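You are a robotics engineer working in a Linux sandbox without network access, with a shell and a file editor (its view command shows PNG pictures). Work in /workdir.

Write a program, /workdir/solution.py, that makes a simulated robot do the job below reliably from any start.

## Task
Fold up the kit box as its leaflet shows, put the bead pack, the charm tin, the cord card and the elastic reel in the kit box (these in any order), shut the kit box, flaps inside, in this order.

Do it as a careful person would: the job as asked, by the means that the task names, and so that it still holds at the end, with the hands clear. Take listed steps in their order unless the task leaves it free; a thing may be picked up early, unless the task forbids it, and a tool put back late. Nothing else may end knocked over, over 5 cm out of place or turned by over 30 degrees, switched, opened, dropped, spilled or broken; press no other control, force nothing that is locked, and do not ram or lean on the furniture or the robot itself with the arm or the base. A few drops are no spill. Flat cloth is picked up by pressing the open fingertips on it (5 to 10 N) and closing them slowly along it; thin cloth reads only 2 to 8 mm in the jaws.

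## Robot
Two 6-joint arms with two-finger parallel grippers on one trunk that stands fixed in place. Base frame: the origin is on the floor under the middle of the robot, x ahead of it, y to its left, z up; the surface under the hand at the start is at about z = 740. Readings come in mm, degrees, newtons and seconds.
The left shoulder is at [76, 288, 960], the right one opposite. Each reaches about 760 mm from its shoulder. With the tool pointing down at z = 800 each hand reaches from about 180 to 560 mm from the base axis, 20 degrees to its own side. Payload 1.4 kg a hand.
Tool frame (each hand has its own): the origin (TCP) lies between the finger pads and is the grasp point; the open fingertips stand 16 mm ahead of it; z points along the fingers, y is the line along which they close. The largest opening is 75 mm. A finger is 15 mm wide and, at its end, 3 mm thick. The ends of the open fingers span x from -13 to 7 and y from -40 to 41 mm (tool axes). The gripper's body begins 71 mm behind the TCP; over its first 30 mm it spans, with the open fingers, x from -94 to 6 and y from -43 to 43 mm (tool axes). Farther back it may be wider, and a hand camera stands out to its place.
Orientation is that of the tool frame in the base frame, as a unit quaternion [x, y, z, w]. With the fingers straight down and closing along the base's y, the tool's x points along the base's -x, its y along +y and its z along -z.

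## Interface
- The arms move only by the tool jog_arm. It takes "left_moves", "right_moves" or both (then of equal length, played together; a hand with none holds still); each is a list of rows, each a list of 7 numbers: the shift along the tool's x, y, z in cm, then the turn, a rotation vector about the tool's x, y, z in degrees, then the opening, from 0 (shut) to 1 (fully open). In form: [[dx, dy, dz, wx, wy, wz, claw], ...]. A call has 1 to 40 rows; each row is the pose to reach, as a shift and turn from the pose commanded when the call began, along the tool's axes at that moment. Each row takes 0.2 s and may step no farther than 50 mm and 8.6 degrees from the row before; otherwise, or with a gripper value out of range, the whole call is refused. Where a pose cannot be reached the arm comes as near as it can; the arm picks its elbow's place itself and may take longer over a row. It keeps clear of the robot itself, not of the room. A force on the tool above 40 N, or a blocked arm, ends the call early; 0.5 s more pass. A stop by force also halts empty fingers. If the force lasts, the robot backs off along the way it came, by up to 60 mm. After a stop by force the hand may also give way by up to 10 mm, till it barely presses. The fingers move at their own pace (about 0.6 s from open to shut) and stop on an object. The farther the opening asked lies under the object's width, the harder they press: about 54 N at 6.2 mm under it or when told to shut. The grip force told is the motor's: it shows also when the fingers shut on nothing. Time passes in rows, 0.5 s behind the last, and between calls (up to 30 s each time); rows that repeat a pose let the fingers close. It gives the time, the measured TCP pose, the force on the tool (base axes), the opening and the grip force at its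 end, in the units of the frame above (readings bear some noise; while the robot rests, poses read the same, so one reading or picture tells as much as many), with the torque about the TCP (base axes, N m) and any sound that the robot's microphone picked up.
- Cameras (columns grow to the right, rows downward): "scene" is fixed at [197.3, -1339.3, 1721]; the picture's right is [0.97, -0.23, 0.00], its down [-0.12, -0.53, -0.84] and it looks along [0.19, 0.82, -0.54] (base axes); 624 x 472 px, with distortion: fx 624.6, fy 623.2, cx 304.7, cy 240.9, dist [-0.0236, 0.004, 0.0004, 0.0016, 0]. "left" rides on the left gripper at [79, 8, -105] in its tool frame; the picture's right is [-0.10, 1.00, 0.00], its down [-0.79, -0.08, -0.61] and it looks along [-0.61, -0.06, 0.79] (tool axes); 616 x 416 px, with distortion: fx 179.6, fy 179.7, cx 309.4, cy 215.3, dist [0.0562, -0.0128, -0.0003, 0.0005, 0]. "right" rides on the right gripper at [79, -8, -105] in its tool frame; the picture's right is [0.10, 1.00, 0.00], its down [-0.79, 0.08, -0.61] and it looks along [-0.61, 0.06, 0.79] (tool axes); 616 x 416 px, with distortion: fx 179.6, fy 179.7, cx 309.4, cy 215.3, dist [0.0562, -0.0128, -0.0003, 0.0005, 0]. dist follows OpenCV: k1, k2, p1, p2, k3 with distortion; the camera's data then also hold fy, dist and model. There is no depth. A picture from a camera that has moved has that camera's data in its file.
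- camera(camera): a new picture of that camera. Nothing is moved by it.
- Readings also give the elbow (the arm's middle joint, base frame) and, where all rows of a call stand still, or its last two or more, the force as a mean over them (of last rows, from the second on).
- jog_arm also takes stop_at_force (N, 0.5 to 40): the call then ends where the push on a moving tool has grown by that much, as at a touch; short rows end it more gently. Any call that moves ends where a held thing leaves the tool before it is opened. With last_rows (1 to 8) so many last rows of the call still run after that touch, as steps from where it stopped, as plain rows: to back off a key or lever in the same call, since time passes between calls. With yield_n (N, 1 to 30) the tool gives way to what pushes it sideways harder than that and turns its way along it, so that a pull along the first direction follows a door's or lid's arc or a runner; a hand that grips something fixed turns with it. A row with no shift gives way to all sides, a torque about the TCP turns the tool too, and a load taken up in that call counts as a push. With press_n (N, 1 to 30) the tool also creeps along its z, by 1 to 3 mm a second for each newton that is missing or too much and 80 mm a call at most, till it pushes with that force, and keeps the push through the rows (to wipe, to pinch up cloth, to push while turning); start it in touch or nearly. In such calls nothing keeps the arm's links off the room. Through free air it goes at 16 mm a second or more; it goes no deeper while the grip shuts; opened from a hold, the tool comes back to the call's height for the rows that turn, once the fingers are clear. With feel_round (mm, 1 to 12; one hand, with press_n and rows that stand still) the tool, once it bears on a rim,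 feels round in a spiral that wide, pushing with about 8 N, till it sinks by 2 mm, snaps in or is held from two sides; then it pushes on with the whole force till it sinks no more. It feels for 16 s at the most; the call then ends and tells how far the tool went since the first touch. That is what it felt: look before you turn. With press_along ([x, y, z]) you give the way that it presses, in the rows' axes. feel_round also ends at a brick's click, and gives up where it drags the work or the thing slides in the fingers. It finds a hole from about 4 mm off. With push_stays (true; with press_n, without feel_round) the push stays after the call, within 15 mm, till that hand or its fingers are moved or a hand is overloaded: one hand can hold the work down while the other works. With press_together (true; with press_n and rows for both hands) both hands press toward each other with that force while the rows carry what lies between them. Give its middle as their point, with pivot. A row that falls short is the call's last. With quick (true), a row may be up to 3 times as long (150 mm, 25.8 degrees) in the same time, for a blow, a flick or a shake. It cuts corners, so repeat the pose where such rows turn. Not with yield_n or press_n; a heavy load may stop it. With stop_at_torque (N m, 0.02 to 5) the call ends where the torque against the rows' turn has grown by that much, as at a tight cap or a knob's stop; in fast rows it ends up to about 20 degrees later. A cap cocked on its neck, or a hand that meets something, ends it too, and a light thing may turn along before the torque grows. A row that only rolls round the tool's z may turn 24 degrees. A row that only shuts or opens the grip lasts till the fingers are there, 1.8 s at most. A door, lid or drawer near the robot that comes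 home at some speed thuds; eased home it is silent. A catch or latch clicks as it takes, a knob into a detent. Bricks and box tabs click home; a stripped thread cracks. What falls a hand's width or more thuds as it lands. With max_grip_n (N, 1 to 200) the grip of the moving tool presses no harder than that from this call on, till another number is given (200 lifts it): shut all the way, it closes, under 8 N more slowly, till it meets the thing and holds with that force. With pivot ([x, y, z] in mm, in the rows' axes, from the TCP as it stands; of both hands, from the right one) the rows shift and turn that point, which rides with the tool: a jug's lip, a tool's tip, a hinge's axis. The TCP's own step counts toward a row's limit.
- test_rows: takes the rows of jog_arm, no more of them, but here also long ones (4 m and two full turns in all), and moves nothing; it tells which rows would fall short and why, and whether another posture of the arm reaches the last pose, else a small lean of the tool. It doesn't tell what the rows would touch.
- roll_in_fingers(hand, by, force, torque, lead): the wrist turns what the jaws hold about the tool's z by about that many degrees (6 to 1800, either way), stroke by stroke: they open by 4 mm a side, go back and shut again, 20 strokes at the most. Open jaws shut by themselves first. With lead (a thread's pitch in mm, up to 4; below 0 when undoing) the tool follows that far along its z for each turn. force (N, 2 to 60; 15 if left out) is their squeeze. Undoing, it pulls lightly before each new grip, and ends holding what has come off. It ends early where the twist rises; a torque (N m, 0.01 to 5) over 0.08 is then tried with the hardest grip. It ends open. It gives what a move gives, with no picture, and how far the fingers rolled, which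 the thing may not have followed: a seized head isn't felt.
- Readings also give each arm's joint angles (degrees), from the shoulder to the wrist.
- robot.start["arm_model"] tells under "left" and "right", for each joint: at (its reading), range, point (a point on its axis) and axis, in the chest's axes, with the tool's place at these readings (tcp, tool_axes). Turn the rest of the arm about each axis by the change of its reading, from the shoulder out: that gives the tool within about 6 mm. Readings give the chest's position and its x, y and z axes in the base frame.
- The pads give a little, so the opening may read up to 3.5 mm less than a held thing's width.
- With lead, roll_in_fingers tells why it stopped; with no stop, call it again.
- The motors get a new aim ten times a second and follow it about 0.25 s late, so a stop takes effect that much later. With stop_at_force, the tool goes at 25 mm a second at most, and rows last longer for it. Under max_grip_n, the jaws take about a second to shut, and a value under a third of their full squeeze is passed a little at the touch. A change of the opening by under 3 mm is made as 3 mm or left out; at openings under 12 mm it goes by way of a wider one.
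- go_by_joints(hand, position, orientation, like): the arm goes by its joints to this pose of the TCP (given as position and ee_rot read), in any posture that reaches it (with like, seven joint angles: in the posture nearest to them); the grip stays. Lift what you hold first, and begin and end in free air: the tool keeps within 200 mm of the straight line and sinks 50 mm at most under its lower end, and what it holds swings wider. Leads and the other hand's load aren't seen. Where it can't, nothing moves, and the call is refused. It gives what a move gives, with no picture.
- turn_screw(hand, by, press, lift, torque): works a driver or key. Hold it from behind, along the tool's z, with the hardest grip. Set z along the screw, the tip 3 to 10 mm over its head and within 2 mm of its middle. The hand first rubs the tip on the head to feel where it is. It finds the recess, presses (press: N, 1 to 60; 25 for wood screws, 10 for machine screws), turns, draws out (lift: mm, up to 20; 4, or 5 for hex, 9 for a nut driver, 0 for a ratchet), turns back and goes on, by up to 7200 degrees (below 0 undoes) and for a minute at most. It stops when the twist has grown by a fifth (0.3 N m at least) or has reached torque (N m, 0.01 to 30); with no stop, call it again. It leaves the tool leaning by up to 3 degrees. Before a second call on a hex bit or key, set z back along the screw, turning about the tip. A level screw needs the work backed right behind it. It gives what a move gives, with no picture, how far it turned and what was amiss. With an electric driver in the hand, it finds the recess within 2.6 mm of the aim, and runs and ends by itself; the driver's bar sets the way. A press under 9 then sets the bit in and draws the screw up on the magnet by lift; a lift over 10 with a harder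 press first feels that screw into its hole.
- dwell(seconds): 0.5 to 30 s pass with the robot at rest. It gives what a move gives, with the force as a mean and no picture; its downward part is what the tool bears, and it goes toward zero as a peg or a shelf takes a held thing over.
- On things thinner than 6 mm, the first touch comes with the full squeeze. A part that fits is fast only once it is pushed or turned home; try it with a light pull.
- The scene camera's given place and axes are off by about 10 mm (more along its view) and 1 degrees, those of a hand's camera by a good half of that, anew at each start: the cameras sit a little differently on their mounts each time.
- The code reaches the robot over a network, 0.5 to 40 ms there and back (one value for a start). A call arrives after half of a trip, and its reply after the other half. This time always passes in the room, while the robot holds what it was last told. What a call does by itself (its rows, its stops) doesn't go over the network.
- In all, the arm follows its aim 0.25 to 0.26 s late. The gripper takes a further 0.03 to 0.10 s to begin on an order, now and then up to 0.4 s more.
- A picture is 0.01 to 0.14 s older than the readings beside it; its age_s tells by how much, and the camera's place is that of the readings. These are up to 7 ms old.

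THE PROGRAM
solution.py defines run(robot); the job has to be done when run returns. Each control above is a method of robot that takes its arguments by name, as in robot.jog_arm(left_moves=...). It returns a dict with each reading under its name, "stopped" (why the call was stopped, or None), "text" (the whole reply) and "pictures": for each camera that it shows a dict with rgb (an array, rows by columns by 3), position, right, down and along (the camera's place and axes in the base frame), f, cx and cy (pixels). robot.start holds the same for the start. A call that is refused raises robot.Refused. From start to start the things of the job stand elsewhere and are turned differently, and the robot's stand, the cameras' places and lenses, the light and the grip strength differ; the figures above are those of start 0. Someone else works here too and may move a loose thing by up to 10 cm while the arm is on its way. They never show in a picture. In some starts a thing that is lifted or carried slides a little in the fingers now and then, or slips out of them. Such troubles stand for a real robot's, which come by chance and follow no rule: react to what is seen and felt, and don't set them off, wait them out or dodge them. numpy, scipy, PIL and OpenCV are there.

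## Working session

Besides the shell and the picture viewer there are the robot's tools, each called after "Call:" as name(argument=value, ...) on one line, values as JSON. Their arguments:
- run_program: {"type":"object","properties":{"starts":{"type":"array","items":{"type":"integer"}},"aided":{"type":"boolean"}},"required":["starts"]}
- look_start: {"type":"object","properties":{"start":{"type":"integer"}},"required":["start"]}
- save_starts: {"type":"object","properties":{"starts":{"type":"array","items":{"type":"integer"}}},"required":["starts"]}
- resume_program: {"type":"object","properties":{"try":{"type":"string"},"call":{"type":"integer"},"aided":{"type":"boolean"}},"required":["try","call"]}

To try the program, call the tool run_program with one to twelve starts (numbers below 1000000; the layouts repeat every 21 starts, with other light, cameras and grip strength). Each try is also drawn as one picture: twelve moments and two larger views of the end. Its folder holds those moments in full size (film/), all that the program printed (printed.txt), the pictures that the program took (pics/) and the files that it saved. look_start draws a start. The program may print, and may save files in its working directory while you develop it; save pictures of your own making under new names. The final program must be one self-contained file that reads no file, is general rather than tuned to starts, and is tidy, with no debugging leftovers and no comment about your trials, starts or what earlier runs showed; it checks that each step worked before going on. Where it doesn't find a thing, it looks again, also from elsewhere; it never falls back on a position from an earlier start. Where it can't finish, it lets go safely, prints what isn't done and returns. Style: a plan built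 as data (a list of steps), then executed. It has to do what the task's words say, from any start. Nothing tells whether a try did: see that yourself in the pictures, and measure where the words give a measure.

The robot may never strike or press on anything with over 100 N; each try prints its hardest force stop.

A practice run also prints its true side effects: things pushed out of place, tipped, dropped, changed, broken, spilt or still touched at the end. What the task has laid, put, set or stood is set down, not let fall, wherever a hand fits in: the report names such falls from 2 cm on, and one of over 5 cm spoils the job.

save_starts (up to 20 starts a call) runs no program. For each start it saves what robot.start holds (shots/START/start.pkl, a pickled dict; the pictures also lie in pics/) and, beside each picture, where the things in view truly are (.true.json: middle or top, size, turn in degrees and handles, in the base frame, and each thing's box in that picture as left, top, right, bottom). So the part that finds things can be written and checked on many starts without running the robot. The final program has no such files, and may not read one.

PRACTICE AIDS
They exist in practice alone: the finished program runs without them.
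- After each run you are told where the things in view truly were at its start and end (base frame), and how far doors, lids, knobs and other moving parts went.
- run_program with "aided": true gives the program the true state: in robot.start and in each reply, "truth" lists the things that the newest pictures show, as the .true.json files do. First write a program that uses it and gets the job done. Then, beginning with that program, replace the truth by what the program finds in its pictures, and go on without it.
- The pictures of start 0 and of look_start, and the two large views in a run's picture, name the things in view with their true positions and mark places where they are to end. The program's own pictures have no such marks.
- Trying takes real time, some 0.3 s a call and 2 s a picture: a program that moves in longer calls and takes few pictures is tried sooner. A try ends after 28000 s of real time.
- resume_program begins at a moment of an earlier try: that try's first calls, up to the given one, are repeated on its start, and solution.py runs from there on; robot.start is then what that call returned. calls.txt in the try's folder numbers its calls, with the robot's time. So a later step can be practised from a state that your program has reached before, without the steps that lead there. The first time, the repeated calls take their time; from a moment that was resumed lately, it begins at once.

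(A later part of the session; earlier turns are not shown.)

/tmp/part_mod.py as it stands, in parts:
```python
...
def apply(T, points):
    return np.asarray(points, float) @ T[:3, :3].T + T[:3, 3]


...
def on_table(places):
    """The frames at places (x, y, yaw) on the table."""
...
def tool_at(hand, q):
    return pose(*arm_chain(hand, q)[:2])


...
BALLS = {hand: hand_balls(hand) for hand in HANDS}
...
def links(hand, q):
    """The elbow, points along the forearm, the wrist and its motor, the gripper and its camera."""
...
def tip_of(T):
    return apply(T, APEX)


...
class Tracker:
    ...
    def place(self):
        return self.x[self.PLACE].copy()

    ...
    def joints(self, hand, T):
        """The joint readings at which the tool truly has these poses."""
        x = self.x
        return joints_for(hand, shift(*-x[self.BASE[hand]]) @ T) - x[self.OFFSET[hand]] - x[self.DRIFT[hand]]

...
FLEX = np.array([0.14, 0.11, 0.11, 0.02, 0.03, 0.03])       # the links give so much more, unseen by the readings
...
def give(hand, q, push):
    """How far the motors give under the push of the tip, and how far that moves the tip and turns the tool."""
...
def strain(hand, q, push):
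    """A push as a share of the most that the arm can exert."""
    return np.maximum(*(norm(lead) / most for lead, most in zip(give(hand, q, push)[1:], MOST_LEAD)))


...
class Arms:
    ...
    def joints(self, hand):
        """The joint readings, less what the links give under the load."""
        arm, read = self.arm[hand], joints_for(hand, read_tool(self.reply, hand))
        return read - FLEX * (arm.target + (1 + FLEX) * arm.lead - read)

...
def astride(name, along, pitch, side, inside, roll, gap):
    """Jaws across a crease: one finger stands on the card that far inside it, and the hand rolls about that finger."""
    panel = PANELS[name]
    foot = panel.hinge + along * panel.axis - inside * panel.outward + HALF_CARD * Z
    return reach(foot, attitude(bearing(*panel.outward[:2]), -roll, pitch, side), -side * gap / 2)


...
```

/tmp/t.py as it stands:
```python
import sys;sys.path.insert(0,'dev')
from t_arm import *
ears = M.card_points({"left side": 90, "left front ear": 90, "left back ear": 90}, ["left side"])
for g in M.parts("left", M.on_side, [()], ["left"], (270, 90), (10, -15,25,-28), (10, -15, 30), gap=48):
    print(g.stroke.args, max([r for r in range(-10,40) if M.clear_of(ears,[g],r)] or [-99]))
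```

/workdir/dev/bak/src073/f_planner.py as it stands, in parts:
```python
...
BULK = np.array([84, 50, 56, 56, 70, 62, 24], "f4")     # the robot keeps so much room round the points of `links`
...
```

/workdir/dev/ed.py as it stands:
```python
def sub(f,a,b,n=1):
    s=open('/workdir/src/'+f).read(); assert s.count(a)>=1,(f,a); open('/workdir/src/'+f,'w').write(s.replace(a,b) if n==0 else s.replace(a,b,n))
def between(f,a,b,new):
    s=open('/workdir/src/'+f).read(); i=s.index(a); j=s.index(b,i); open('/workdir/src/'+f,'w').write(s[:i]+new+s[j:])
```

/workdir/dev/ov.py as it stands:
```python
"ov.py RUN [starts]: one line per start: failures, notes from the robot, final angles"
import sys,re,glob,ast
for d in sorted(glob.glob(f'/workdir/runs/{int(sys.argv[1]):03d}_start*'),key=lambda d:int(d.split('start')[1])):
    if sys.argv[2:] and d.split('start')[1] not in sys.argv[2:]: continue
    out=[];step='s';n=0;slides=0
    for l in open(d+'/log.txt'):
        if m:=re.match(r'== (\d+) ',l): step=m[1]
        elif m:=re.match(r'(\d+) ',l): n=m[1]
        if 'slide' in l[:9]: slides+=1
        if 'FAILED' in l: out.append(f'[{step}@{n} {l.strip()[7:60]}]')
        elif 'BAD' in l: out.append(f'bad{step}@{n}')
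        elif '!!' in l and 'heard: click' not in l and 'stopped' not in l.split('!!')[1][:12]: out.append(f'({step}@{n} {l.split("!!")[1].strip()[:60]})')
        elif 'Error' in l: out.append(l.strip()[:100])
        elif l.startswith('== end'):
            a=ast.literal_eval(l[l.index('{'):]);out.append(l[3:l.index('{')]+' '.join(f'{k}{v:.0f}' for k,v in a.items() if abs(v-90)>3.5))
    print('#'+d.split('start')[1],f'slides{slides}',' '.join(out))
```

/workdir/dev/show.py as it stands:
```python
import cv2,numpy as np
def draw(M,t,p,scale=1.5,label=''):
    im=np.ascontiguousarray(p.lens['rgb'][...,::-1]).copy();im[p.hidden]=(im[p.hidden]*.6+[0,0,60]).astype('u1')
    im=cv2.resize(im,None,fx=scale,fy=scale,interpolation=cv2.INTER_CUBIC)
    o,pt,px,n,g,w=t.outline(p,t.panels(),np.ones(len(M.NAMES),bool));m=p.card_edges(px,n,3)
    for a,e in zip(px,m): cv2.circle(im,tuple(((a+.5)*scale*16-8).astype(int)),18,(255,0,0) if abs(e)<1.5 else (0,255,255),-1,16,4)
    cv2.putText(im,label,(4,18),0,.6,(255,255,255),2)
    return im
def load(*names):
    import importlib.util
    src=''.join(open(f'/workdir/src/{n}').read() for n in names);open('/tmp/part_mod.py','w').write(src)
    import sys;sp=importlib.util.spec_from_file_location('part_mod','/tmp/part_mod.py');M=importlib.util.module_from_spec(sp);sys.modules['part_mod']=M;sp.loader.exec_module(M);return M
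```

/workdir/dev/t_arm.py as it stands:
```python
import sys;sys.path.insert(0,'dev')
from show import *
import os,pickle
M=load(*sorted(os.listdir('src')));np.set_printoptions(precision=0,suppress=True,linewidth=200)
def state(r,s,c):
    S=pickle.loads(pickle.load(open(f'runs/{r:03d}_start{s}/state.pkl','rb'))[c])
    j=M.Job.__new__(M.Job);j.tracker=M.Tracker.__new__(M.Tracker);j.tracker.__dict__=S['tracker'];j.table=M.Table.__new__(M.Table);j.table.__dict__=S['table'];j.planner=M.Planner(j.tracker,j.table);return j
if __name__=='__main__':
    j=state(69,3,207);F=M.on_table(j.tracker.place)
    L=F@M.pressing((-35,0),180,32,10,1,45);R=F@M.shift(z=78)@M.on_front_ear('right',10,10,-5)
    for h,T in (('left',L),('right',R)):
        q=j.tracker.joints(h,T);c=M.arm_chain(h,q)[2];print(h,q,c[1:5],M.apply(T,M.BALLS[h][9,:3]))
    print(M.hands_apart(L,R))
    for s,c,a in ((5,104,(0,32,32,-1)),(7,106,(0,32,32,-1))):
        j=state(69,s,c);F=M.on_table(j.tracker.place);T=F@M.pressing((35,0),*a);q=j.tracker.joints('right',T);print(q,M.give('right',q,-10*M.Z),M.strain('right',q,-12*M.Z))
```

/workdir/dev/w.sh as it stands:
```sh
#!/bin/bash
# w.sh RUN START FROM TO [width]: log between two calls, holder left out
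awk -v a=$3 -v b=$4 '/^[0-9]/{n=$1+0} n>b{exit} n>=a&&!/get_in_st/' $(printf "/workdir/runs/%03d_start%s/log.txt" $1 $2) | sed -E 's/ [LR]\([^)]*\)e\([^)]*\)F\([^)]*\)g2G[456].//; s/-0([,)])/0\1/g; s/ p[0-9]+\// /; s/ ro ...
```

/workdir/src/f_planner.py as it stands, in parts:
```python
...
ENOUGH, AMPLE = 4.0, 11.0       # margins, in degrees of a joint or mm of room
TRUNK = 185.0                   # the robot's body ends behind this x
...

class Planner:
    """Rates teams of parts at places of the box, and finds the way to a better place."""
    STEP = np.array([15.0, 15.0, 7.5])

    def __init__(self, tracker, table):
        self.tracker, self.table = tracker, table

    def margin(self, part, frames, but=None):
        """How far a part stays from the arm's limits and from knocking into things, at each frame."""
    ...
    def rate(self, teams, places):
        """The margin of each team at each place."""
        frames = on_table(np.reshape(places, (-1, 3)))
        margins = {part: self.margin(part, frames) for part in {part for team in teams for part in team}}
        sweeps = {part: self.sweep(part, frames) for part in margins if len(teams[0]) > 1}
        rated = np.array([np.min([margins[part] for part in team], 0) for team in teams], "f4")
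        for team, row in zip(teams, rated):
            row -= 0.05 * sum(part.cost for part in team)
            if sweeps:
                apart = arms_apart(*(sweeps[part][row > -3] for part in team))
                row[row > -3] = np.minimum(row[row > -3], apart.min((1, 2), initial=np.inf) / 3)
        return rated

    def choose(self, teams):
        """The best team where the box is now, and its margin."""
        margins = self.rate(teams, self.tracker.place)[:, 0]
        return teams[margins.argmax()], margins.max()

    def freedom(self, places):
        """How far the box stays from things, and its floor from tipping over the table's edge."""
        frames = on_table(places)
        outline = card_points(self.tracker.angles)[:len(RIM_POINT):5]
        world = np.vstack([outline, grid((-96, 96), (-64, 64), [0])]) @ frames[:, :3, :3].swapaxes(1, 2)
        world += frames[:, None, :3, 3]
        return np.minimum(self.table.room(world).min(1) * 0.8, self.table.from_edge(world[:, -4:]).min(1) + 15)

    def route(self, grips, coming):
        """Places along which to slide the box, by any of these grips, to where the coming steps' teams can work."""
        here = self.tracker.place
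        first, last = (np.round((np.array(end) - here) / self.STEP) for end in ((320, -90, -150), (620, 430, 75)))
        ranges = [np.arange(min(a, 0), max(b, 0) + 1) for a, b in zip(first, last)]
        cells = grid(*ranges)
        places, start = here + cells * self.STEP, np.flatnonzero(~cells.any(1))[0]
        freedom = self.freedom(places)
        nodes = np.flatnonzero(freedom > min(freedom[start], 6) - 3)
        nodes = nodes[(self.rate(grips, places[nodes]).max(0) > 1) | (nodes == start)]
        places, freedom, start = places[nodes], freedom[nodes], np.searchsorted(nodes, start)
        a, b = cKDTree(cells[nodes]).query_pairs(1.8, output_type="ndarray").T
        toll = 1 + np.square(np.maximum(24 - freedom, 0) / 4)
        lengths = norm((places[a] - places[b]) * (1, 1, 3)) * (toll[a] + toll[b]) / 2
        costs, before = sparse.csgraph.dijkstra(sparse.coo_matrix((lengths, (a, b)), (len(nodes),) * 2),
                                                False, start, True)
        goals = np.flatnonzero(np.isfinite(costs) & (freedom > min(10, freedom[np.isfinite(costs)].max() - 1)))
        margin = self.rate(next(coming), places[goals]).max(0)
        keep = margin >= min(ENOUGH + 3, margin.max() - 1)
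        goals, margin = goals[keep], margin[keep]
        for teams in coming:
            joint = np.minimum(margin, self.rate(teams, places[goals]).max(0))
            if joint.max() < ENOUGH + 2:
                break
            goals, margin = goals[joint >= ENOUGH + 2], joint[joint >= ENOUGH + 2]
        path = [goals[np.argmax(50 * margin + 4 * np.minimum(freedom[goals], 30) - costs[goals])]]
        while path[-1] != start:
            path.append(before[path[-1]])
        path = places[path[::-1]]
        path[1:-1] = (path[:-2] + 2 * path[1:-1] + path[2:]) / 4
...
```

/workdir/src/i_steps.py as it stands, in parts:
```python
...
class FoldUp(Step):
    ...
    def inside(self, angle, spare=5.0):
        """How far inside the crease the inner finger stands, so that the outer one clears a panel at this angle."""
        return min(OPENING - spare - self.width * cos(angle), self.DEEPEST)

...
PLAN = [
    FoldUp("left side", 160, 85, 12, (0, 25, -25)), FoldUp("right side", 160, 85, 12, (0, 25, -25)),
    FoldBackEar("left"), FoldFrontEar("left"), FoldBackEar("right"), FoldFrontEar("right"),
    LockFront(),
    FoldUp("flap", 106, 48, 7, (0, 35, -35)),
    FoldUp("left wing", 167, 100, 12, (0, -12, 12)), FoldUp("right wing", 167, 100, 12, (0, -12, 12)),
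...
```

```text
Giving up: 4 tries did not do it. Not done: put the charm tin in the box; put the elastic reel in the box; shu

start 137: the program ran to its end; ended at 859 s after 544 calls; force stops 0; side effects: none; picture: runs/079_start137/film.png
truly, at the start (base frame, mm): kit box middle [425.0, 138.0, 741.0], turned 50.0 degrees; bead pack middle [388.0, -148.0, 754.0], turned -74.0 degrees; kit box inside top [424.0, 139.0, 743.0], turned 50.0 degrees; charm tin middle [455.0, -129.0, 754.0], turned -74.0 degrees; cord card middle [527.0, -109.0, 754.0], turned -74.0 degrees; elastic reel middle [599.0, -88.0, 754.0], turned -74.0 degrees; kit box back wall middle [359.0, 193.0, 741.0], turned to -0.0 degrees (shut 90.0, open 0.0); kit box lid middle [298.0, 244.0, 741.0], turned to -0.0 degrees (shut 90.0, open 0.0); kit box left back ear middle [285.0, 102.0, 741.0], turned to 0.0 degrees (shut 90.0, open 0.0); kit box left side middle [350.0, 47.0, 741.0], turned to 0.0 degrees (shut 90.0, open 0.0); kit box left lid wing middle [226.0, 163.0, 741.0], turned to 0.0 degrees (shut 90.0, open 0.0); kit box right back ear middle [435.0, 283.0, 741.0], turned to 0.0 degrees (shut 90.0, open 0.0); kit box right side middle [501.0, 229.0, 741.0], turned to 0.0 degrees (shut 90.0, open 0.0); kit box front wall middle [491.0, 83.0, 741.0], turned to -0.0 degrees (shut 90.0, open 0.0); kit box right lid wing middle [365.0, 329.0, 741.0], turned to 0.0 degrees (shut 90.0, open 0.0); kit box lid flap middle [239.0, 293.0, 741.0], turned to 0.0 degrees (shut 90.0, open 0.0)
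truly, at the end (base frame, mm): kit box middle [368.0, 198.0, 741.0], turned -7.0 degrees; kit box inside top [368.0, 200.0, 743.0], turned -7.0 degrees; kit box lid middle [369.0, 205.0, 783.0], turned to 94.6 degrees (shut 90.0, open 0.0); kit box wall top middle [361.0, 137.0, 785.0], turned to 81.5 degrees (shut 90.0, open 0.0); kit box front wall middle [360.0, 134.0, 763.0], turned to 89.4 degrees (shut 90.0, open 0.0); kit box inner wall middle [361.0, 141.0, 764.0], turned to 97.5 degrees (shut 90.0, open 0.0); kit box lid flap middle [362.0, 146.0, 764.0], turned to 85.0 degrees (shut 90.0, open 0.0); kit box back wall middle [376.0, 263.0, 763.0], turned to 87.2 degrees (shut 90.0, open 0.0); kit box left front ear middle [292.0, 146.0, 763.0], turned to 89.5 degrees (shut 90.0, open 0.0); kit box right side middle [464.0, 186.0, 763.0], turned to 89.8 degrees (shut 90.0, open 0.0); kit box left back ear middle [303.0, 267.0, 763.0], turned to 89.3 degrees (shut 90.0, open 0.0); kit box left lid wing middle [279.0, 213.0, 767.0], turned to 98.2 degrees (shut 90.0, open 0.0); kit box left side middle [272.0, 209.0, 763.0], turned to 89.6 degrees (shut 90.0, open 0.0); beige goods board middle [494.0, -118.0, 743.0], turned -74.0 degrees
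truly, parts that move: kit box back wall turns from 90 (shut) to 0 (open) degrees: -0 at the start, -0.3 to 90.6 on the way, 87.2 at the end; kit box lid turns from 90 (shut) to 0 (open) degrees: -0 at the start, -0.1 to 94.6 on the way, 94.6 at the end; kit box left back ear turns from 90 (shut) to 0 (open) degrees: 0 at the start, -25.3 to 172 on the way, 89.3 at the end; kit box left side turns from 90 (shut) to 0 (open) degrees: 0 at the start, 0 to 145.1 on the way, 89.6 at the end; kit box left lid wing turns from 90 (shut) to 0 (open) degrees: 0 at the start, 0 to 164.3 on the way, 98.2 at the end; kit box right back ear turns from 90 (shut) to 0 (open) degrees: 0 at the start, -10.7 to 171.3 on the way, 89.3 at the end; kit box right side turns from 90 (shut) to 0 (open) degrees: 0 at the start, 0 to 139.5 on the way, 89.8 at the end; kit box front wall turns from 90 (shut) to 0 (open) degrees: -0 at the start, -0 to 90.7 on the way, 89.4 at the end

start 138: the program did not end by itself; ended at 14 s after 14 calls; force stops 0; side effects: none; picture: runs/079_start138/film.png
truly, at the start (base frame, mm): kit box middle [458.0, 167.0, 741.0], turned -115.0 degrees; bead pack middle [364.0, -68.0, 754.0], turned -134.0 degrees; kit box inside top [459.0, 166.0, 743.0], turned -115.0 degrees; charm tin middle [414.0, -117.0, 754.0], turned -134.0 degrees; cord card middle [468.0, -169.0, 754.0], turned -134.0 degrees; elastic reel middle [522.0, -222.0, 754.0], turned -134.0 degrees; kit box right front ear middle [329.0, 96.0, 741.0], turned to -0.0 degrees (shut 90.0, open 0.0); kit box wall top middle [357.0, 213.0, 741.0], turned to -0.0 degrees (shut 90.0, open 0.0); kit box inner wall middle [335.0, 223.0, 741.0], turned to -0.0 degrees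 (shut 90.0, open 0.0); kit box front wall middle [380.0, 203.0, 741.0], turned to -0.0 degrees (shut 90.0, open 0.0); kit box right side middle [408.0, 59.0, 741.0], turned to 0.0 degrees (shut 90.0, open 0.0); kit box right back ear middle [486.0, 24.0, 741.0], turned to 0.0 degrees (shut 90.0, open 0.0); beige goods board middle [443.0, -145.0, 743.0], turned -134.0 degrees; kit box left front ear middle [427.0, 311.0, 741.0], turned to -0.0 degrees (shut 90.0, open 0.0); kit box back wall middle [536.0, 131.0, 741.0], turned to -0.0 degrees (shut 90.0, open 0.0); kit box left side middle [507.0, 274.0, 741.0], turned to 0.0 degrees (shut 90.0, open 0.0)
truly, at the end (base frame, mm): kit box middle [458.0, 167.0, 741.0], turned -115.0 degrees; bead pack middle [364.0, -68.0, 754.0], turned -134.0 degrees; kit box inside top [459.0, 166.0, 743.0], turned -115.0 degrees; charm tin middle [414.0, -117.0, 754.0], turned -134.0 degrees; cord card middle [468.0, -169.0, 754.0], turned -134.0 degrees; elastic reel middle [522.0, -222.0, 754.0], turned -134.0 degrees; kit box front wall middle [380.0, 203.0, 741.0], turned to -0.0 degrees (shut 90.0, open 0.0); beige goods board middle [443.0, -145.0, 743.0], turned -134.0 degrees; kit box wall top middle [357.0, 213.0, 741.0], turned to -0.0 degrees (shut 90.0, open 0.0); kit box inner wall middle [335.0, 223.0, 741.0], turned to -0.0 degrees (shut 90.0, open 0.0); kit box back wall middle [536.0, 131.0, 741.0], turned to -0.0 degrees (shut 90.0, open 0.0); kit box right side middle [408.0, 59.0, 741.0], turned to 0.0 degrees (shut 90.0, open 0.0); kit box right front ear middle [329.0, 96.0, 741.0], turned to -0.0 degrees (shut 90.0, open 0.0); kit box left side middle [507.0, 274.0, 741.0], turned to 0.0 degrees (shut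 90.0, open 0.0); kit box left front ear middle [427.0, 311.0, 741.0], turned to -0.0 degrees (shut 90.0, open 0.0); kit box right back ear middle [486.0, 24.0, 741.0], turned to 0.0 degrees (shut 90.0, open 0.0)
truly, parts that move: kit box right front ear turns from 90 (shut) to 0 (open) degrees: -0 at the start, -0 to -0 on the way, -0 at the end; kit box wall top turns from 90 (shut) to 0 (open) degrees: -0 at the start, -0 to -0 on the way, -0 at the end; kit box inner wall turns from 90 (shut) to 0 (open) degrees: -0 at the start, -0 to -0 on the way, -0 at the end; kit box front wall turns from 90 (shut) to 0 (open) degrees: -0 at the start, -0 to -0 on the way, -0 at the end; kit box right side turns from 90 (shut) to 0 (open) degrees: 0 at the start, 0 to 0 on the way, 0 at the end; kit box right back ear turns from 90 (shut) to 0 (open) degrees: 0 at the start, 0 to 0 on the way, 0 at the end; kit box left front ear turns from 90 (shut) to 0 (open) degrees: -0 at the start, -0 to -0 on the way, -0 at the end; kit box back wall turns from 90 (shut) to 0 (open) degrees: -0 at the start, -0 to -0 on the way, -0 at the end

start 140: the program ran to its end; ended at 1135 s after 802 calls; force stops 3, the hardest at 40 N; side effects: kit board was pushed out of place; picture: runs/079_start140/film.png
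truly, at the start (base frame, mm): kit box middle [441.0, 53.0, 741.0], turned 6.0 degrees; bead pack middle [613.0, -202.0, 754.0], turned 93.0 degrees; kit box inside top [441.0, 54.0, 743.0], turned 6.0 degrees; charm tin middle [543.0, -206.0, 754.0], turned 93.0 degrees; cord card middle [468.0, -210.0, 754.0], turned 93.0 degrees; elastic reel middle [393.0, -215.0, 754.0], turned 93.0 degrees; kit box left side middle [323.0, 40.0, 741.0], turned to 0.0 degrees (shut 90.0, open 0.0); kit box left back ear middle [315.0, 125.0, 741.0], turned to 0.0 degrees (shut 90.0, open 0.0); kit box left front ear middle [333.0, -47.0, 741.0], turned to -0.0 degrees (shut 90.0, open 0.0); kit box left lid wing middle [316.0, 209.0, 741.0], turned to 0.0 degrees (shut 90.0, open 0.0); kit box back wall middle [432.0, 138.0, 741.0], turned to -0.0 degrees (shut 90.0, open 0.0); kit box front wall middle [450.0, -33.0, 741.0], turned to -0.0 degrees (shut 90.0, open 0.0); kit box wall top middle [452.0, -58.0, 741.0], turned to -0.0 degrees (shut 90.0, open 0.0); kit box inner wall middle [455.0, -82.0, 741.0], turned to 0.0 degrees (shut 90.0, open 0.0); kit box lid middle [423.0, 218.0, 741.0], turned to -0.0 degrees (shut 90.0, open 0.0); beige goods board middle [503.0, -208.0, 743.0], turned 93.0 degrees
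truly, at the end (base frame, mm): kit box middle [389.0, -158.0, 741.0], turned -17.0 degrees; bead pack middle [338.0, -172.0, 751.0], turned 163.0 degrees; kit box inside top [390.0, -157.0, 743.0], turned -17.0 degrees; charm tin middle [347.0, -123.0, 751.0], turned 78.0 degrees; cord card middle [418.0, -194.0, 751.0], turned 161.0 degrees; elastic reel middle [432.0, -144.0, 751.0], turned 75.0 degrees; kit box lid flap middle [422.0, -49.0, 896.0], turned to 73.4 degrees (shut 90.0, open 0.0); kit box lid middle [421.0, -53.0, 830.0], turned to 23.3 degrees (shut 90.0, open 0.0); kit box right lid wing middle [503.0, -92.0, 838.0], turned to 98.1 degrees (shut 90.0, open 0.0); kit box left lid wing middle [326.0, -39.0, 838.0], turned to 78.7 degrees (shut 90.0, open 0.0); kit box wall top middle [372.0, -217.0, 785.0], turned to 84.5 degrees (shut 90.0, open 0.0); kit box back wall middle [412.0, -83.0, 758.0], turned to 48.9 degrees (shut 90.0, open 0.0); kit box inner wall middle [373.0, -213.0, 764.0], turned to 94.5 degrees (shut 90.0, open 0.0); kit box front wall middle [371.0, -220.0, 763.0], turned to 89.3 degrees (shut 90.0, open 0.0); kit box right back ear middle [476.0, -121.0, 763.0], turned to 89.6 degrees (shut 90.0, open 0.0); kit box left back ear middle [337.0, -79.0, 763.0], turned to 89.1 degrees (shut 90.0, open 0.0)
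truly, parts that move: kit box left side turns from 90 (shut) to 0 (open) degrees: 0 at the start, 0 to 138.6 on the way, 88.8 at the end; kit box left back ear turns from 90 (shut) to 0 (open) degrees: 0 at the start, -8.8 to 169.9 on the way, 89.1 at the end; kit box left front ear turns from 90 (shut) to 0 (open) degrees: -0 at the start, -8.8 to 165.2 on the way, 89.9 at the end; kit box left lid wing turns from 90 (shut) to 0 (open) degrees: 0 at the start, 0 to 143 on the way, 78.7 at the end; kit box back wall turns from 90 (shut) to 0 (open) degrees: -0 at the start, -0.2 to 91.5 on the way, 48.9 at the end; kit box front wall turns from 90 (shut) to 0 (open) degrees: -0 at the start, -0 to 91 on the way, 89.3 at the end; kit box wall top turns from 90 (shut) to 0 (open) degrees: -0 at the start, -0 to 98.1 on the way, 84.5 at the end; kit box inner wall turns from 90 (shut) to 0 (open) degrees: 0 at the start, 0 to 110.6 on the way, 94.5 at the end
raise and lock the front wall: stopped in row 2 (right hand): the force on the tool passed its limit at 40 N (
raise and lock the front wall: stopped in row 2 (right hand): the force on the tool passed its limit at 40 N (
raise and lock the front wall: stopped in row 2 (right hand): the force on the tool passed its limit at 40 N (
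shut the box: the lid stands open
shut the box: the lid stands open
shut the box: the lid stands open
shut the box: the lid stands open
Giving up: 4 tries did not do it. Not done: shut the box.

start 141: the program ran to its end; ended at 963 s after 657 calls; force stops 0; side effects: none; picture: runs/079_start141/film.png
truly, at the start (base frame, mm): kit box middle [427.0, 132.0, 741.0], turned 17.0 degrees; bead pack middle [628.0, -192.0, 754.0], turned 95.0 degrees; kit box inside top [427.0, 133.0, 743.0], turned 17.0 degrees; charm tin middle [558.0, -198.0, 754.0], turned 95.0 degrees; cord card middle [484.0, -205.0, 754.0], turned 95.0 degrees; elastic reel middle [409.0, -211.0, 754.0], turned 95.0 degrees; kit box left side middle [314.0, 97.0, 741.0], turned to 0.0 degrees (shut 90.0, open 0.0); kit box left front ear middle [340.0, 13.0, 741.0], turned to -0.0 degrees (shut 90.0, open 0.0); kit box left back ear middle [290.0, 178.0, 741.0], turned to 0.0 degrees (shut 90.0, open 0.0); beige goods board middle [519.0, -202.0, 743.0], turned 95.0 degrees; kit box left lid wing middle [274.0, 262.0, 741.0], turned to 0.0 degrees (shut 90.0, open 0.0); kit box front wall middle [453.0, 50.0, 741.0], turned to -0.0 degrees (shut 90.0, open 0.0); kit box back wall middle [402.0, 214.0, 741.0], turned to -0.0 degrees (shut 90.0, open 0.0); kit box wall top middle [460.0, 26.0, 741.0], turned to -0.0 degrees (shut 90.0, open 0.0); kit box inner wall middle [467.0, 3.0, 741.0], turned to -0.0 degrees (shut 90.0, open 0.0); kit box lid middle [378.0, 291.0, 741.0], turned to -0.0 degrees (shut 90.0, open 0.0)
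truly, at the end (base frame, mm): kit box inside top [346.0, 170.0, 743.0], turned -23.0 degrees; kit box wall top middle [322.0, 112.0, 785.0], turned to 84.7 degrees (shut 90.0, open 0.0); kit box lid middle [348.0, 175.0, 781.0], turned to 95.9 degrees (shut 90.0, open 0.0); kit box inner wall middle [323.0, 116.0, 764.0], turned to 94.4 degrees (shut 90.0, open 0.0); kit box front wall middle [321.0, 109.0, 763.0], turned to 89.3 degrees (shut 90.0, open 0.0); kit box back wall middle [371.0, 229.0, 763.0], turned to 87.3 degrees (shut 90.0, open 0.0); kit box lid flap middle [325.0, 120.0, 761.0], turned to 83.6 degrees (shut 90.0, open 0.0); kit box right side middle [434.0, 131.0, 763.0], turned to 91.8 degrees (shut 90.0, open 0.0); kit box left side middle [257.0, 206.0, 763.0], turned to 91.8 degrees (shut 90.0, open 0.0); beige goods board middle [520.0, -202.0, 743.0], turned 95.0 degrees; crank handle middle [565.0, 579.0, 759.0], turned -90.0 degrees
truly, parts that move: kit box left side turns from 90 (shut) to 0 (open) degrees: 0 at the start, 0 to 138.4 on the way, 91.8 at the end; kit box left front ear turns from 90 (shut) to 0 (open) degrees: -0 at the start, -8.4 to 165.4 on the way, 89.6 at the end; kit box left back ear turns from 90 (shut) to 0 (open) degrees: 0 at the start, -8.4 to 171.7 on the way, 89.4 at the end; kit box left lid wing turns from 90 (shut) to 0 (open) degrees: 0 at the start, 0 to 164.3 on the way, 97.7 at the end; kit box front wall turns from 90 (shut) to 0 (open) degrees: -0 at the start, -0 to 91.2 on the way, 89.3 at the end; kit box back wall turns from 90 (shut) to 0 (open) degrees: -0 at the start, -0.3 to 90.6 on the way, 87.3 at the end; kit box wall top turns from 90 (shut) to 0 (open) degrees: -0 at the start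, -0 to 97.2 on the way, 84.7 at the end; kit box inner wall turns from 90 (shut) to 0 (open) degrees: -0 at the start, -0 to 110.1 on the way, 94.4 at the end
shut the box: the lid stands open
shut the box: the lid stands open
shut the box: the box is not to be seen

start 144: the program did not end by itself; ended at 277 s after 190 calls; force stops 0; side effects: none; picture: runs/079_start144/film.png
truly, at the start (base frame, mm): kit box middle [410.0, 82.0, 741.0], turned -77.0 degrees; bead pack middle [577.0, -258.0, 754.0], turned 72.0 degrees; kit box inside top [412.0, 82.0, 743.0], turned -77.0 degrees; charm tin middle [511.0, -236.0, 754.0], turned 72.0 degrees; cord card middle [440.0, -213.0, 754.0], turned 72.0 degrees; elastic reel middle [369.0, -189.0, 754.0], turned 72.0 degrees; kit box inner wall middle [279.0, 51.0, 741.0], turned to -0.0 degrees (shut 90.0, open 0.0); kit box wall top middle [302.0, 56.0, 741.0], turned to -0.0 degrees (shut 90.0, open 0.0); kit box front wall middle [326.0, 62.0, 741.0], turned to -0.0 degrees (shut 90.0, open 0.0); kit box left front ear middle [297.0, 176.0, 741.0], turned to -0.0 degrees (shut 90.0, open 0.0); kit box right front ear middle [352.0, -53.0, 741.0], turned to -0.0 degrees (shut 90.0, open 0.0); kit box left side middle [383.0, 197.0, 741.0], turned to 0.0 degrees (shut 90.0, open 0.0); kit box right side middle [437.0, -33.0, 741.0], turned to 0.0 degrees (shut 90.0, open 0.0); kit box back wall middle [493.0, 102.0, 741.0], turned to -0.0 degrees (shut 90.0, open 0.0); kit box left back ear middle [465.0, 216.0, 741.0], turned to 0.0 degrees (shut 90.0, open 0.0); kit box right back ear middle [520.0, -13.0, 741.0], turned to 0.0 degrees (shut 90.0, open 0.0)
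truly, at the end (base frame, mm): kit box middle [390.0, 82.0, 742.0], turned -81.0 degrees; bead pack middle [577.0, -258.0, 754.0], turned 72.0 degrees; kit box inside top [392.0, 82.0, 743.0], turned -81.0 degrees; charm tin middle [511.0, -236.0, 754.0], turned 72.0 degrees; cord card middle [440.0, -213.0, 754.0], turned 72.0 degrees; elastic reel middle [369.0, -189.0, 754.0], turned 72.0 degrees; kit box right front ear middle [339.0, -1.0, 768.0], turned to 85.1 degrees (shut 90.0, open 0.0); kit box left side middle [375.0, 182.0, 763.0], turned to 76.8 degrees (shut 90.0, open 0.0); kit box left front ear middle [316.0, 147.0, 769.0], turned to 85.5 degrees (shut 90.0, open 0.0); kit box left back ear middle [439.0, 168.0, 768.0], turned to 88.8 degrees (shut 90.0, open 0.0); kit box right side middle [405.0, -18.0, 763.0], turned to 78.9 degrees (shut 90.0, open 0.0); kit box front wall middle [305.0, 69.0, 742.0], turned to 0.0 degrees (shut 90.0, open 0.0); kit box wall top middle [280.0, 65.0, 742.0], turned to -0.0 degrees (shut 90.0, open 0.0); kit box inner wall middle [256.0, 61.0, 742.0], turned to -0.0 degrees (shut 90.0, open 0.0); kit box back wall middle [475.0, 95.0, 742.0], turned to 0.0 degrees (shut 90.0, open 0.0); kit box right back ear middle [463.0, 15.0, 767.0], turned to 87.0 degrees (shut 90.0, open 0.0)
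truly, parts that move: kit box inner wall turns from 90 (shut) to 0 (open) degrees: -0 at the start, -0 to -0 on the way, -0 at the end; kit box wall top turns from 90 (shut) to 0 (open) degrees: -0 at the start, -0 to -0 on the way, -0 at the end; kit box front wall turns from 90 (shut) to 0 (open) degrees: -0 at the start, -0 to -0 on the way, 0 at the end; kit box left front ear turns from 90 (shut) to 0 (open) degrees: -0 at the start, -12.2 to 164.8 on the way, 85.5 at the end; kit box right front ear turns from 90 (shut) to 0 (open) degrees: -0 at the start, -25.5 to 164.2 on the way, 85.1 at the end; kit box left side turns from 90 (shut) to 0 (open) degrees: 0 at the start, 0 to 140.2 on the way, 76.8 at the end; kit box right side turns from 90 (shut) to 0 (open) degrees: 0 at the start, 0 to 145.2 on the way, 78.9 at the end; kit box back wall turns from 90 (shut) to 0 (open) degrees: -0 at the start, -0 to -0 on the way, 0 at the end

start 146: the program did not end by itself; ended at 210 s after 131 calls; force stops 0; side effects: none; picture: runs/079_start146/film.png
truly, at the start (base frame, mm): kit box middle [394.0, 210.0, 741.0], turned 39.0 degrees; bead pack middle [288.0, -69.0, 754.0], turned -114.0 degrees; kit box inside top [393.0, 212.0, 743.0], turned 39.0 degrees; charm tin middle [352.0, -98.0, 754.0], turned -114.0 degrees; cord card middle [421.0, -129.0, 754.0], turned -114.0 degrees; elastic reel middle [489.0, -160.0, 754.0], turned -114.0 degrees; kit box left side middle [302.0, 136.0, 741.0], turned to 0.0 degrees (shut 90.0, open 0.0); kit box front wall middle [448.0, 144.0, 741.0], turned to -0.0 degrees (shut 90.0, open 0.0); kit box back wall middle [340.0, 277.0, 741.0], turned to -0.0 degrees (shut 90.0, open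 0.0); kit box left front ear middle [357.0, 68.0, 741.0], turned to -0.0 degrees (shut 90.0, open 0.0); kit box left back ear middle [249.0, 203.0, 741.0], turned to 0.0 degrees (shut 90.0, open 0.0); kit box wall top middle [463.0, 124.0, 741.0], turned to -0.0 degrees (shut 90.0, open 0.0); kit box inner wall middle [479.0, 105.0, 741.0], turned to -0.0 degrees (shut 90.0, open 0.0); kit box right side middle [486.0, 284.0, 741.0], turned to 0.0 degrees (shut 90.0, open 0.0); kit box lid middle [290.0, 340.0, 741.0], turned to -0.0 degrees (shut 90.0, open 0.0); kit box left lid wing middle [204.0, 275.0, 741.0], turned to 0.0 degrees (shut 90.0, open 0.0)
truly, at the end (base frame, mm): kit box middle [371.0, 273.0, 742.0], turned -116.0 degrees; bead pack middle [288.0, -69.0, 754.0], turned -114.0 degrees; kit box inside top [372.0, 272.0, 743.0], turned -116.0 degrees; charm tin middle [352.0, -98.0, 754.0], turned -114.0 degrees; cord card middle [421.0, -129.0, 754.0], turned -114.0 degrees; elastic reel middle [489.0, -160.0, 754.0], turned -114.0 degrees; kit box left back ear middle [461.0, 319.0, 770.0], turned to 90.0 degrees (shut 90.0, open 0.0); kit box right side middle [328.0, 184.0, 763.0], turned to 84.5 degrees (shut 90.0, open 0.0); kit box left side middle [416.0, 366.0, 762.0], turned to 70.8 degrees (shut 90.0, open 0.0); kit box back wall middle [448.0, 236.0, 742.0], turned to -0.0 degrees (shut 90.0, open 0.0); kit box right back ear middle [403.0, 145.0, 763.0], turned to -4.9 degrees (shut 90.0, open 0.0); kit box right front ear middle [248.0, 221.0, 763.0], turned to -5.0 degrees (shut 90.0, open 0.0); kit box front wall middle [294.0, 311.0, 742.0], turned to 0.0 degrees (shut 90.0, open 0.0); kit box left lid wing middle [570.0, 296.0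, 742.0], turned to 0.0 degrees (shut 90.0, open 0.0); kit box lid middle [520.0, 200.0, 742.0], turned to -0.0 degrees (shut 90.0, open 0.0); kit box wall top middle [271.0, 321.0, 742.0], turned to -0.0 degrees (shut 90.0, open 0.0)
truly, parts that move: kit box left side turns from 90 (shut) to 0 (open) degrees: 0 at the start, 0 to 143.2 on the way, 70.8 at the end; kit box front wall turns from 90 (shut) to 0 (open) degrees: -0 at the start, -0 to 0.5 on the way, 0 at the end; kit box back wall turns from 90 (shut) to 0 (open) degrees: -0 at the start, -0.4 to 0.8 on the way, -0 at the end; kit box left front ear turns from 90 (shut) to 0 (open) degrees: -0 at the start, -20.3 to -0 on the way, -6.9 at the end; kit box left back ear turns from 90 (shut) to 0 (open) degrees: 0 at the start, -20.2 to 171.2 on the way, 90 at the end; kit box wall top turns from 90 (shut) to 0 (open) degrees: -0 at the start, -0 to -0 on the way, -0 at the end; kit box inner wall turns from 90 (shut) to 0 (open) degrees: -0 at the start, -0 to -0 on the way, -0 at the end; kit box right side turns from 90 (shut) to 0 (open) degrees: 0 at the start, 0 to 142.3 on the way, 84.5 at the end
```

```bash
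cd /workdir; python3 dev/ov.py 79; for s in 138 144 146; do echo "-- $s"; cat runs/079_start$s/printed.txt | tail -5; tail -3 runs/079_start$s/log.txt | cut -c1-200; ls runs/079_start$s; done; free -m; nproc
```

```text
#126 slides4 end @509 778s real 3390s lw96 rw98 lid95 flap85
#128 slides6 bads@12 bad12@433 bad12@433 bad12@433 [12@433 the box is not where it was] bad12@445 end @551 832s real 3681s wt82 iw97 rw98 lw99
#133 slides8 end @511 785s real 3794s iw98 wt80 lw97 lid96 rw99 flap84
#134 slides5 bads@12 (8@286 right hand OOR: row 2 (row 2: the arm would meet the robot's) [8@288 a pose was out of reach] (8@309 right hand OOR: row 2 (row 2: the arm would meet the robot's) [8@311 a pose was out of reach] (8@322 right hand OOR: row 2 (row 2: the arm would meet the robot's) [8@324 a pose was out of reach] (8@335 right hand OOR: row 2 (row 2: the arm would meet the robot's) [8@337 a pose was out of reach] [8@337 4 tries did not do it] end @341 502s real 2149s iw98 wt81 bw-0 rw0 lw0 lid0 flap57
#135 slides4 [6@219 stopped in row 2 (right hand): the force on the tool ] (10@424 the right forearm leant on something, up to 9 N) (10@428 the right forearm leant on something, up to 9 N) (10@429 the right forearm leant on something, up to 6 N) bad12@464 [13@474 it has been moved] bad13@494 end @563 844s real 4380s lw97 lid95 flap85 rw99
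#136 slides5 bad12@408 bad12@408 [13@417 it is gone] [13@429 it has been moved] [13@444 there is no place at which the hands can do it] [13@448 there is no place at which the hands can do it] [13@448 4 tries did not do it] end @453 687s real 2998s iw97 wt82 bw37 lw97 lid0 rw97 flap44
#137 slides8 end @544 859s real 4247s lid95 lw98 rw96 flap85 wt82 iw98
#138 slides0 
#140 slides6 [6@248 stopped in row 2 (right hand): the force on the tool ] [6@277 stopped in row 2 (right hand): the force on the tool ] [6@309 stopped in row 2 (right hand): the force on the tool ] (10@469 the right forearm leant on something, up to 14 N) (10@473 the right forearm leant on something, up to 15 N) (10@474 the right forearm leant on something, up to 16 N) (10@475 the right forearm leant on something, up to 17 N) (10@476 the right forearm leant on something, up to 17 N) (10@477 the right forearm leant on something, up to 16 N) (10@478 the right forearm leant on something, up to 16 N) bad14@552 bad14@552 bad14@552 bad15@603 bad15@603 bad15@603 bad15@603 bad15@603 bad15@607 [15@614 the lid stands open] bad15@660 bad15@660 bad15@660 bad15@660 bad15@660 bad15@663 bad15@663 bad15@663 [15@666 the lid stands open] bad15@689 bad15@689 bad15@689 bad15@689 bad15@689 bad15@696 bad15@696 bad15@696 bad15@696 bad15@696 bad15@744 bad15@744 bad15@744 bad15@744 bad15@744 bad15@748 [15@751 the lid stands open] bad15@796 [15@796 the lid stands open] [15@796 4 tries did not do it] end @802 1135s real 5593s lw79 bw49 wt84 iw94 lid23 flap73 rw98
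#141 slides5 bad12@413 bad12@413 bad12@413 bad12@413 bad12@413 bad15@506 [15@506 the lid stands open] bad15@550 [15@550 the lid stands open] bad15@592 bad15@592 bad15@592 bad15@592 bad15@592 bad15@595 bad15@595 bad15@595 bad15@595 bad15@595 bad15@598 bad15@598 bad15@598 bad15@598 bad15@598 bad15@601 bad15@601 bad15@601 bad15@601 bad15@601 bad15@604 bad15@604 bad15@604 bad15@604 bad15@604 [15@604 the box is not to be seen] bad15@609 bad15@609 bad15@609 bad15@609 bad15@609 bad15@612 bad15@617 bad15@651 end @657 962s real 4699s lw98 wt85 iw94 lid96 rw96 flap84
#144 slides0 bad4@168
#146 slides2 bads@12
-- 138
   spot charm tin 418,-117,0 true 416,-119,-134
   spot elastic reel 524,-222,0 true 524,-224,-134
== 0 fold up the left side @14 14s real 61s
calls.txt
film
film.png
leads.pkl
log.txt
pics
printed.txt
solution.py
state.pkl
-- 144
   look@190 ok n2 fit109,134 place(377,82,-82) off(-1,0,0;0.7)
   scanned RS=74(79) rfe=88(85)
== 6 raise and lock the front wall @190 277s real 1270s
calls.txt
film
film.png
leads.pkl
log.txt
pics
printed.txt
solution.py
state.pkl
-- 146
   look@131 ok n2 fit54,104 place(359,276,-119) off(5,-5,0;2.3)
   scanned LS=78(71) lbe=94(90)
== 3 fold in the left front ear @131 210s real 998s
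calls.txt
film
film.png
leads.pkl
log.txt
pics
printed.txt
solution.py
state.pkl
               total        used        free      shared  buff/cache   available
Mem:            3984         366        3623          13         222        3618
Swap:              0           0           0
2
```

```bash
cd /workdir && python3 - <<'EOF'
import sys; sys.path.insert(0,'dev')
from ed import *
sub('f_planner.py','''class Planner:''','''def in_batches(function, places):
    """Rate many places a few at a time, which saves memory."""
    return np.concatenate([function(places[k:k + 500]) for k in range(0, len(places), 500)], -1)


class Planner:''')
sub('f_planner.py','''        """The margin of each team at each place."""
        frames = on_table(np.reshape(places, (-1, 3)))
''','''        """The margin of each team at each place."""
        frames = on_table(np.reshape(places, (-1, 3)))
''')
sub('f_planner.py','''    def choose(self''','''    def best(self, teams, places):
        """The margin of the best team at each place."""
        return in_batches(lambda some: self.rate(teams, some).max(0), places)

    def choose(self''')
sub('f_planner.py','freedom = self.freedom(places)','freedom = in_batches(self.freedom, places)')
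sub('f_planner.py','self.rate(grips, places[nodes]).max(0)','self.best(grips, places[nodes])')
sub('f_planner.py','self.rate(next(coming), places[goals]).max(0)','self.best(next(coming), places[goals])')
sub('f_planner.py','self.rate(teams, places[goals]).max(0)','self.best(teams, places[goals])')
EOF
python3 /tmp/t.py; bash dev/w.sh 79 134 262 312 250 | grep -v look@ | head -30
```

```text
base 92
138 6 39 142 8.109314957999999
144 12 39 147 15.944553719000002
146 11 39 147 5.083919063
262 stroke/grip L(-2,215,11)e(-2,-3,1)F(0,-3,-21)g60G10 flap=60
263 stroke/grip L(-3,203,13)e(-3,-6,-1)F(0,-3,-21)g41 flap=104
264 stroke L(-3,203,14)e(-3,-1,2)F(0,-3,-21)g41
265 stroke/wait L(-3,203,14)e(-3,-1,2)F(0,-3,-21)g41
266 stroke L(-3,204,14)e(-3,-1,1)F(0,0,-8)g39G1 flap=97 box(0,-6,0;-0;t0)
267 stroke L(-3,222,22)e(-3,2,2)F(0,0,-4)g75 flap=57 box(0,-6,0;-0;t0)
268 p1742 L(0,227,88)e(0,-1,0)g75 box(0,-6,0;-0;t0)
   scanned flap=57(57)
== 8 fold up the left wing @270 416s real 1896s
   slide 417,173,19 -> 522,38,79 of 522,38,79 [('left', 90, 10, 30)]
271 approach/rise L(-1,232,104)e(0,-1,1)g75
272 approach/travel L(-97,9,104)e(-1,-1,1)g48 R(-201,-429,199)e(-3,2,0)g30
274 carry/pinch L(-100,11,18)e(-3,1,-1)g48
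275 pinch/grip L(-101,11,16)e(-5,1,-3)g2G53 box(-3,0,0;-0;t0)
276 make_read/carry L(0,-237,19)e(-2,2,-2)g2G54 box(60,-156,0;60;t0)
277 make_read/carry L(-97,10,19)e(-1,0,0)g2G53
278 make_read/carry L(-97,11,17)e(0,1,-2)g24
279 make_read/rise L(-97,11,103)e(0,0,0)g24
   team@280 [('r', ['left wing', -12, 22, -1])] margin 8
281 approach/rise L(-96,12,101)e(0,1,-2)g24
282 approach/travel L(222,209,198)e(-1,1,0)g24 R(-96,170,100)e(-2,2,-3)g75
284 stroke R(-94,171,8)e(0,3,-2)g75
285 stroke R(-95,173,3)e(-2,5,3)F(0,0,-2)g75
286 stroke R(-92,172,7)e(2,4,5)F(0,0,-21)g75 !! right hand OOR: row 2 (row 2: the arm would meet the robot's body; short by 26.0 mm and 4.0 degrees)
   FAILED a pose was out of reach
289 let_go L(217,209,198)e(0,0,0)g64 R(-95,172,3)e(0,0,0)g75
290 let_go/rise R(-97,173,103)e(-1,1,0)g75
   scanned lw=3(0)
   slide 524,41,78 -> 539,26,78 of 539,26,78 [('left', 90, 10, 30)]
295 approach/travel L(-97,11,104)e(0,1,0)g48 R(-366,85,200)e(0,0,1)g75
```

```bash
cd /workdir && grep -E "team@|OOR" runs/079_start134/log.txt | tail -8 | cut -c1-220; cat > /tmp/t.py <<'EOF'
import sys,pickle;sys.path.insert(0,'dev')
from t_arm import *
S=pickle.load(open('runs/079_start134/state.pkl','rb'));print(list(S))
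for c,args in ((280,(-12,22,-1)),):
    j=state(79,134,c);F=M.on_table(j.tracker.place);st=M.PLAN[8]
    T=F@M.astride('left wing',*args,st.inside(0),-2.3,75);q=j.tracker.joints('right',T)
    push=F[:3,:3]@(-21*M.Z);push=push/max(M.strain('right',q,push),1);lead=M.give('right',q,push)[0]*1.1
    for qq in (q,q+lead):
        T=M.tool_at('right',qq);B=M.BALLS['right'];P=M.apply(T,B[:,:3]);k=(P[:,0]-B[:,3]).argmin()
        print(qq,M.tip_of(T),k,P[k],P[k,0]-B[k,3]);print(M.links('right',qq)[-4:].tolist())
EOF
python3 /tmp/t.py
```

```text
   team@280 [('r', ['left wing', -12, 22, -1])] margin 8
286 p1741/stroke R(-92,172,7)e(2,4,5)F(0,0,-21)g75 !! right hand OOR: row 2 (row 2: the arm would meet the robot's body; short by 26.0 mm and 4.0 degrees)
   team@303 [('r', ['left wing', 0, 22, -1])] margin 9
309 p1741/stroke R(-93,184,6)e(0,4,5)F(0,0,-21)g75 !! right hand OOR: row 2 (row 2: the arm would meet the robot's body; short by 18.0 mm and 3.0 degrees)
   team@317 [('r', ['left wing', 0, 22, -1])] margin 6
322 p1741/stroke R(-94,183,6)e(0,3,4)F(0,0,-21)g75 !! right hand OOR: row 2 (row 2: the arm would meet the robot's body; short by 14.0 mm and 2.0 degrees)
   team@330 [('r', ['left wing', 0, 22, -1])] margin 4
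335 p1741/stroke R(-94,183,6)e(-1,3,4)F(0,0,-21)g75 !! right hand OOR: row 2 (row 2: the arm would meet the robot's body; short by 13.0 mm and 2.0 degrees)
[14, 54, 64, 117, 134, 150, 166, 182, 201, 241, 270, 280, 303, 317, 330]
[ 48.  36. 112.  19. 109.  57.] [334. -21. 741.] 9 [215.  -8. 833.] 190.5263211259491
[[308.25482177734375, -20.36151885986328, 928.002197265625], [353.46435546875, 30.563255310058594, 944.2122192382812], [334.0755920410156, -23.87872314453125, 867.0382080078125], [216.02638244628906, -0.5508976578712463, 833.0941162109375]]
[ 48.  42. 115.  24. 107.  57.] [278. -71. 694.] 9 [179. -44. 804.] 154.99551503367047
[[289.6122741699219, -41.3608283996582, 880.0516357421875], [336.0810546875, 10.982398986816406, 879.1358642578125], [303.2082214355469, -54.54255294799805, 816.5136108398438], [180.3251953125, -35.8333854675293, 803.032958984375]]
```

```bash
cd /workdir && python3 - <<'EOF'
import sys; sys.path.insert(0,'dev')
from ed import *
between('f_planner.py','''        if part.push is not None:
            load''','''        return np.minimum(margin, AMPLE)''','''        if part.push is not None:
            push = (frames[near, :3, :3] @ part.push)[:, None]
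            load = strain(part.hand, q[near], push)
            lead = (1 + FLEX) * give(part.hand, q[near], push / np.maximum(load, 1)[..., None])[0]
            room = links(part.hand, q[near] + lead)[..., -2:, 0] - BULK[-2:] - TRUNK + 12
            margin[near] = np.min([margin[near], 30 * (1.25 - load.max(1)), room.min((1, 2))], 0)
''')
EOF
grep -E "spot" runs/079_start136/log.txt | head -4; bash dev/w.sh 79 136 400 453 170 | cut -c1-150; echo; bash dev/w.sh 79 135 466 490 170 | grep -E "spot|FAIL|team"
```

```text
   spot bead pack 396,-199,96 true 394,-200,-85
   spot cord card 541,-186,92 true 539,-187,-85
   spot charm tin 468,-192,0 true 464,-194,-85
   spot elastic reel 615,-179,0 true 614,-181,-85
400 take/go_down R(129,-273,51)e(-2,0,-1)g75
   spot cord card 539,-186,94 true 542,-183,-85
402 take/go_down R(131,-274,29)e(-2,-1,-1)g75
403 take R(130,-275,6)e(-2,-2,6)F(0,0,-2)g75
   spot cord card 540,-186,94 true 542,-183,-85
404 take R(133,-274,10)e(0,-1,1)g75
405 take/steer R(133,-274,10)e(0,-1,1)F(0,0,0)g75
406 take R(133,-274,10)e(0,-1,1)F(0,0,0)g61G16
407 p2099 R(134,-275,64)e(0,-2,-1)g61G15
408 travel L(-133,175,200)e(-2,1,0)g40 R(40,-29,66)e(-2,0,0)g61G15
   look@409 BAD n1 fit88,160 place(459,107,-11) 
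   look@409 BAD n1 fit86,160 place(459,107,-11) 
   look@409 ok n1 fit89,161 place(460,106,-11) off(-1,1,0;-0.1)
410 p2104 R(41,-27,57)e(-1,1,2)g61G16
411 set_down R(39,-28,13)e(-3,0,0)g61G16
412 set_down R(38,-30,8)e(-4,-1,3)F(0,0,-2)g61G16
413 set_down R(34,-31,5)e(-4,-1,-3)g70 MOVED  card(-49,255)
414 set_down/rise R(32,-31,99)e(-2,0,-1)g70
== 13 put the charm tin in the box @414 636s real 2815s
   team@414 [('r', [270, 30])] margin 10
415 take/rise R(31,-30,101)e(-1,1,1)g70
416 take/travel L(-134,177,200)e(-2,1,0)g40 R(66,-294,104)e(-1,0,0)g75
417 take R(66,-294,95)e(-1,0,1)g75
   spot charm tin None true 469,-191,-85
   spot charm tin None true 469,-191,-85
   FAILED it is gone
419 let_go L(-134,176,201)e(0,-1,1)g75 R(65,-294,92)e(-1,0,-3)g75
420 let_go/rise R(64,-294,191)e(-1,0,0)g75
   look@424 ok n2 fit59,97 place(459,106,-12) off(0,-1,0;0.5)
425 view/travel L(-103,105,240)e(-1,0,-2)g75 R(-42,-291,241)e(-1,-1,0)g75
   spot charm tin 468,-188,0 true 466,-190,-86
   team@427 [('r', [270, 30])] margin 10
428 take/travel L(-133,175,200)e(0,0,0)g75 R(68,-290,101)e(-2,-1,-4)g75
429 take R(69,-290,93)e(-1,0,-2)g75
   spot charm tin None true 466,-190,-86
   spot charm tin 787,36,0 true 466,-190,-86
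   FAILED it has been moved
431 let_go L(-133,175,200)e(0,0,0)g75 R(68,-290,90)e(-1,0,-3)g75
432 let_go/rise R(67,-290,190)e(0,0,-1)g75
   look@436 ok n2 fit64,95 place(459,106,-12) off(0,0,0;-0.0)
   slide 459,106,-12 -> 444,91,-12 of 444,91,-12 [('left', 270, 10, 10)]
437 approach/travel L(-98,11,189)e(-1,1,-2)g48 R(-7,-409,201)e(0,0,1)g75
   look@438 ok n1 fit127,158 place(460,104,-12) off(-1,3,0;0.4)
439 carry/pinch L(-97,10,17)e(-1,0,-2)g48
440 pinch/grip L(-99,11,16)e(-2,1,-3)g2G57
441 make_read/carry L(-111,-4,17)e(-2,2,-4)g2G58 MOVED  pack(-18,-11) MOVED  card(-18,-11) box(-15,-13,1;0;t0)
442 make_read/carry L(-98,12,17)e(-2,2,-2)g2G57 box(-3,1,1;-0;t0)
443 make_read/carry L(-98,12,17)e(-2,2,-2)g24 lid=0
444 make_read/rise L(-98,13,191)e(0,1,0)g24
   look@445 ok n1 fit132,175 place(441,92,-12) off(2,0,0;-0.2)
   FAILED there is no place at which the hands can do it
446 let_go L(-94,12,193)e(1,0,2)g64 R(9,-392,201)e(0,0,0)g75
   look@450 ok n2 fit72,139 place(443,92,-12) off(-2,0,0;-0.1)
   FAILED there is no place at which the hands can do it
   FAILED 4 tries did not do it
451 <module>/let_go L(-97,12,195)e(0,0,2)g75 R(6,-392,200)e(0,0,0)g75
== end @453 687s real 2998s {'iw': 96.7, 'wt': 82.3, 'fw': 89.4, 'lfe': 89.5, 'LS': 89.7, 'rfe': 89.5, 'RS': 89.6, 'bw': 36.6, 'lbe': 88.6, 'lw': 97.2

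   team@470 [('r', [180, 21])] margin 11
   spot charm tin 537,-247,0 true 540,-244,-98
   spot charm tin 501,-225,0 true 505,-225,-97
   FAILED it has been moved
   team@482 [('r', [180, 21])] margin 11
   spot charm tin 502,-223,0 true 503,-222,-97
   spot charm tin 501,-223,0 true 503,-222,-97
   spot charm tin 504,-223,0 true 503,-222,-97
```

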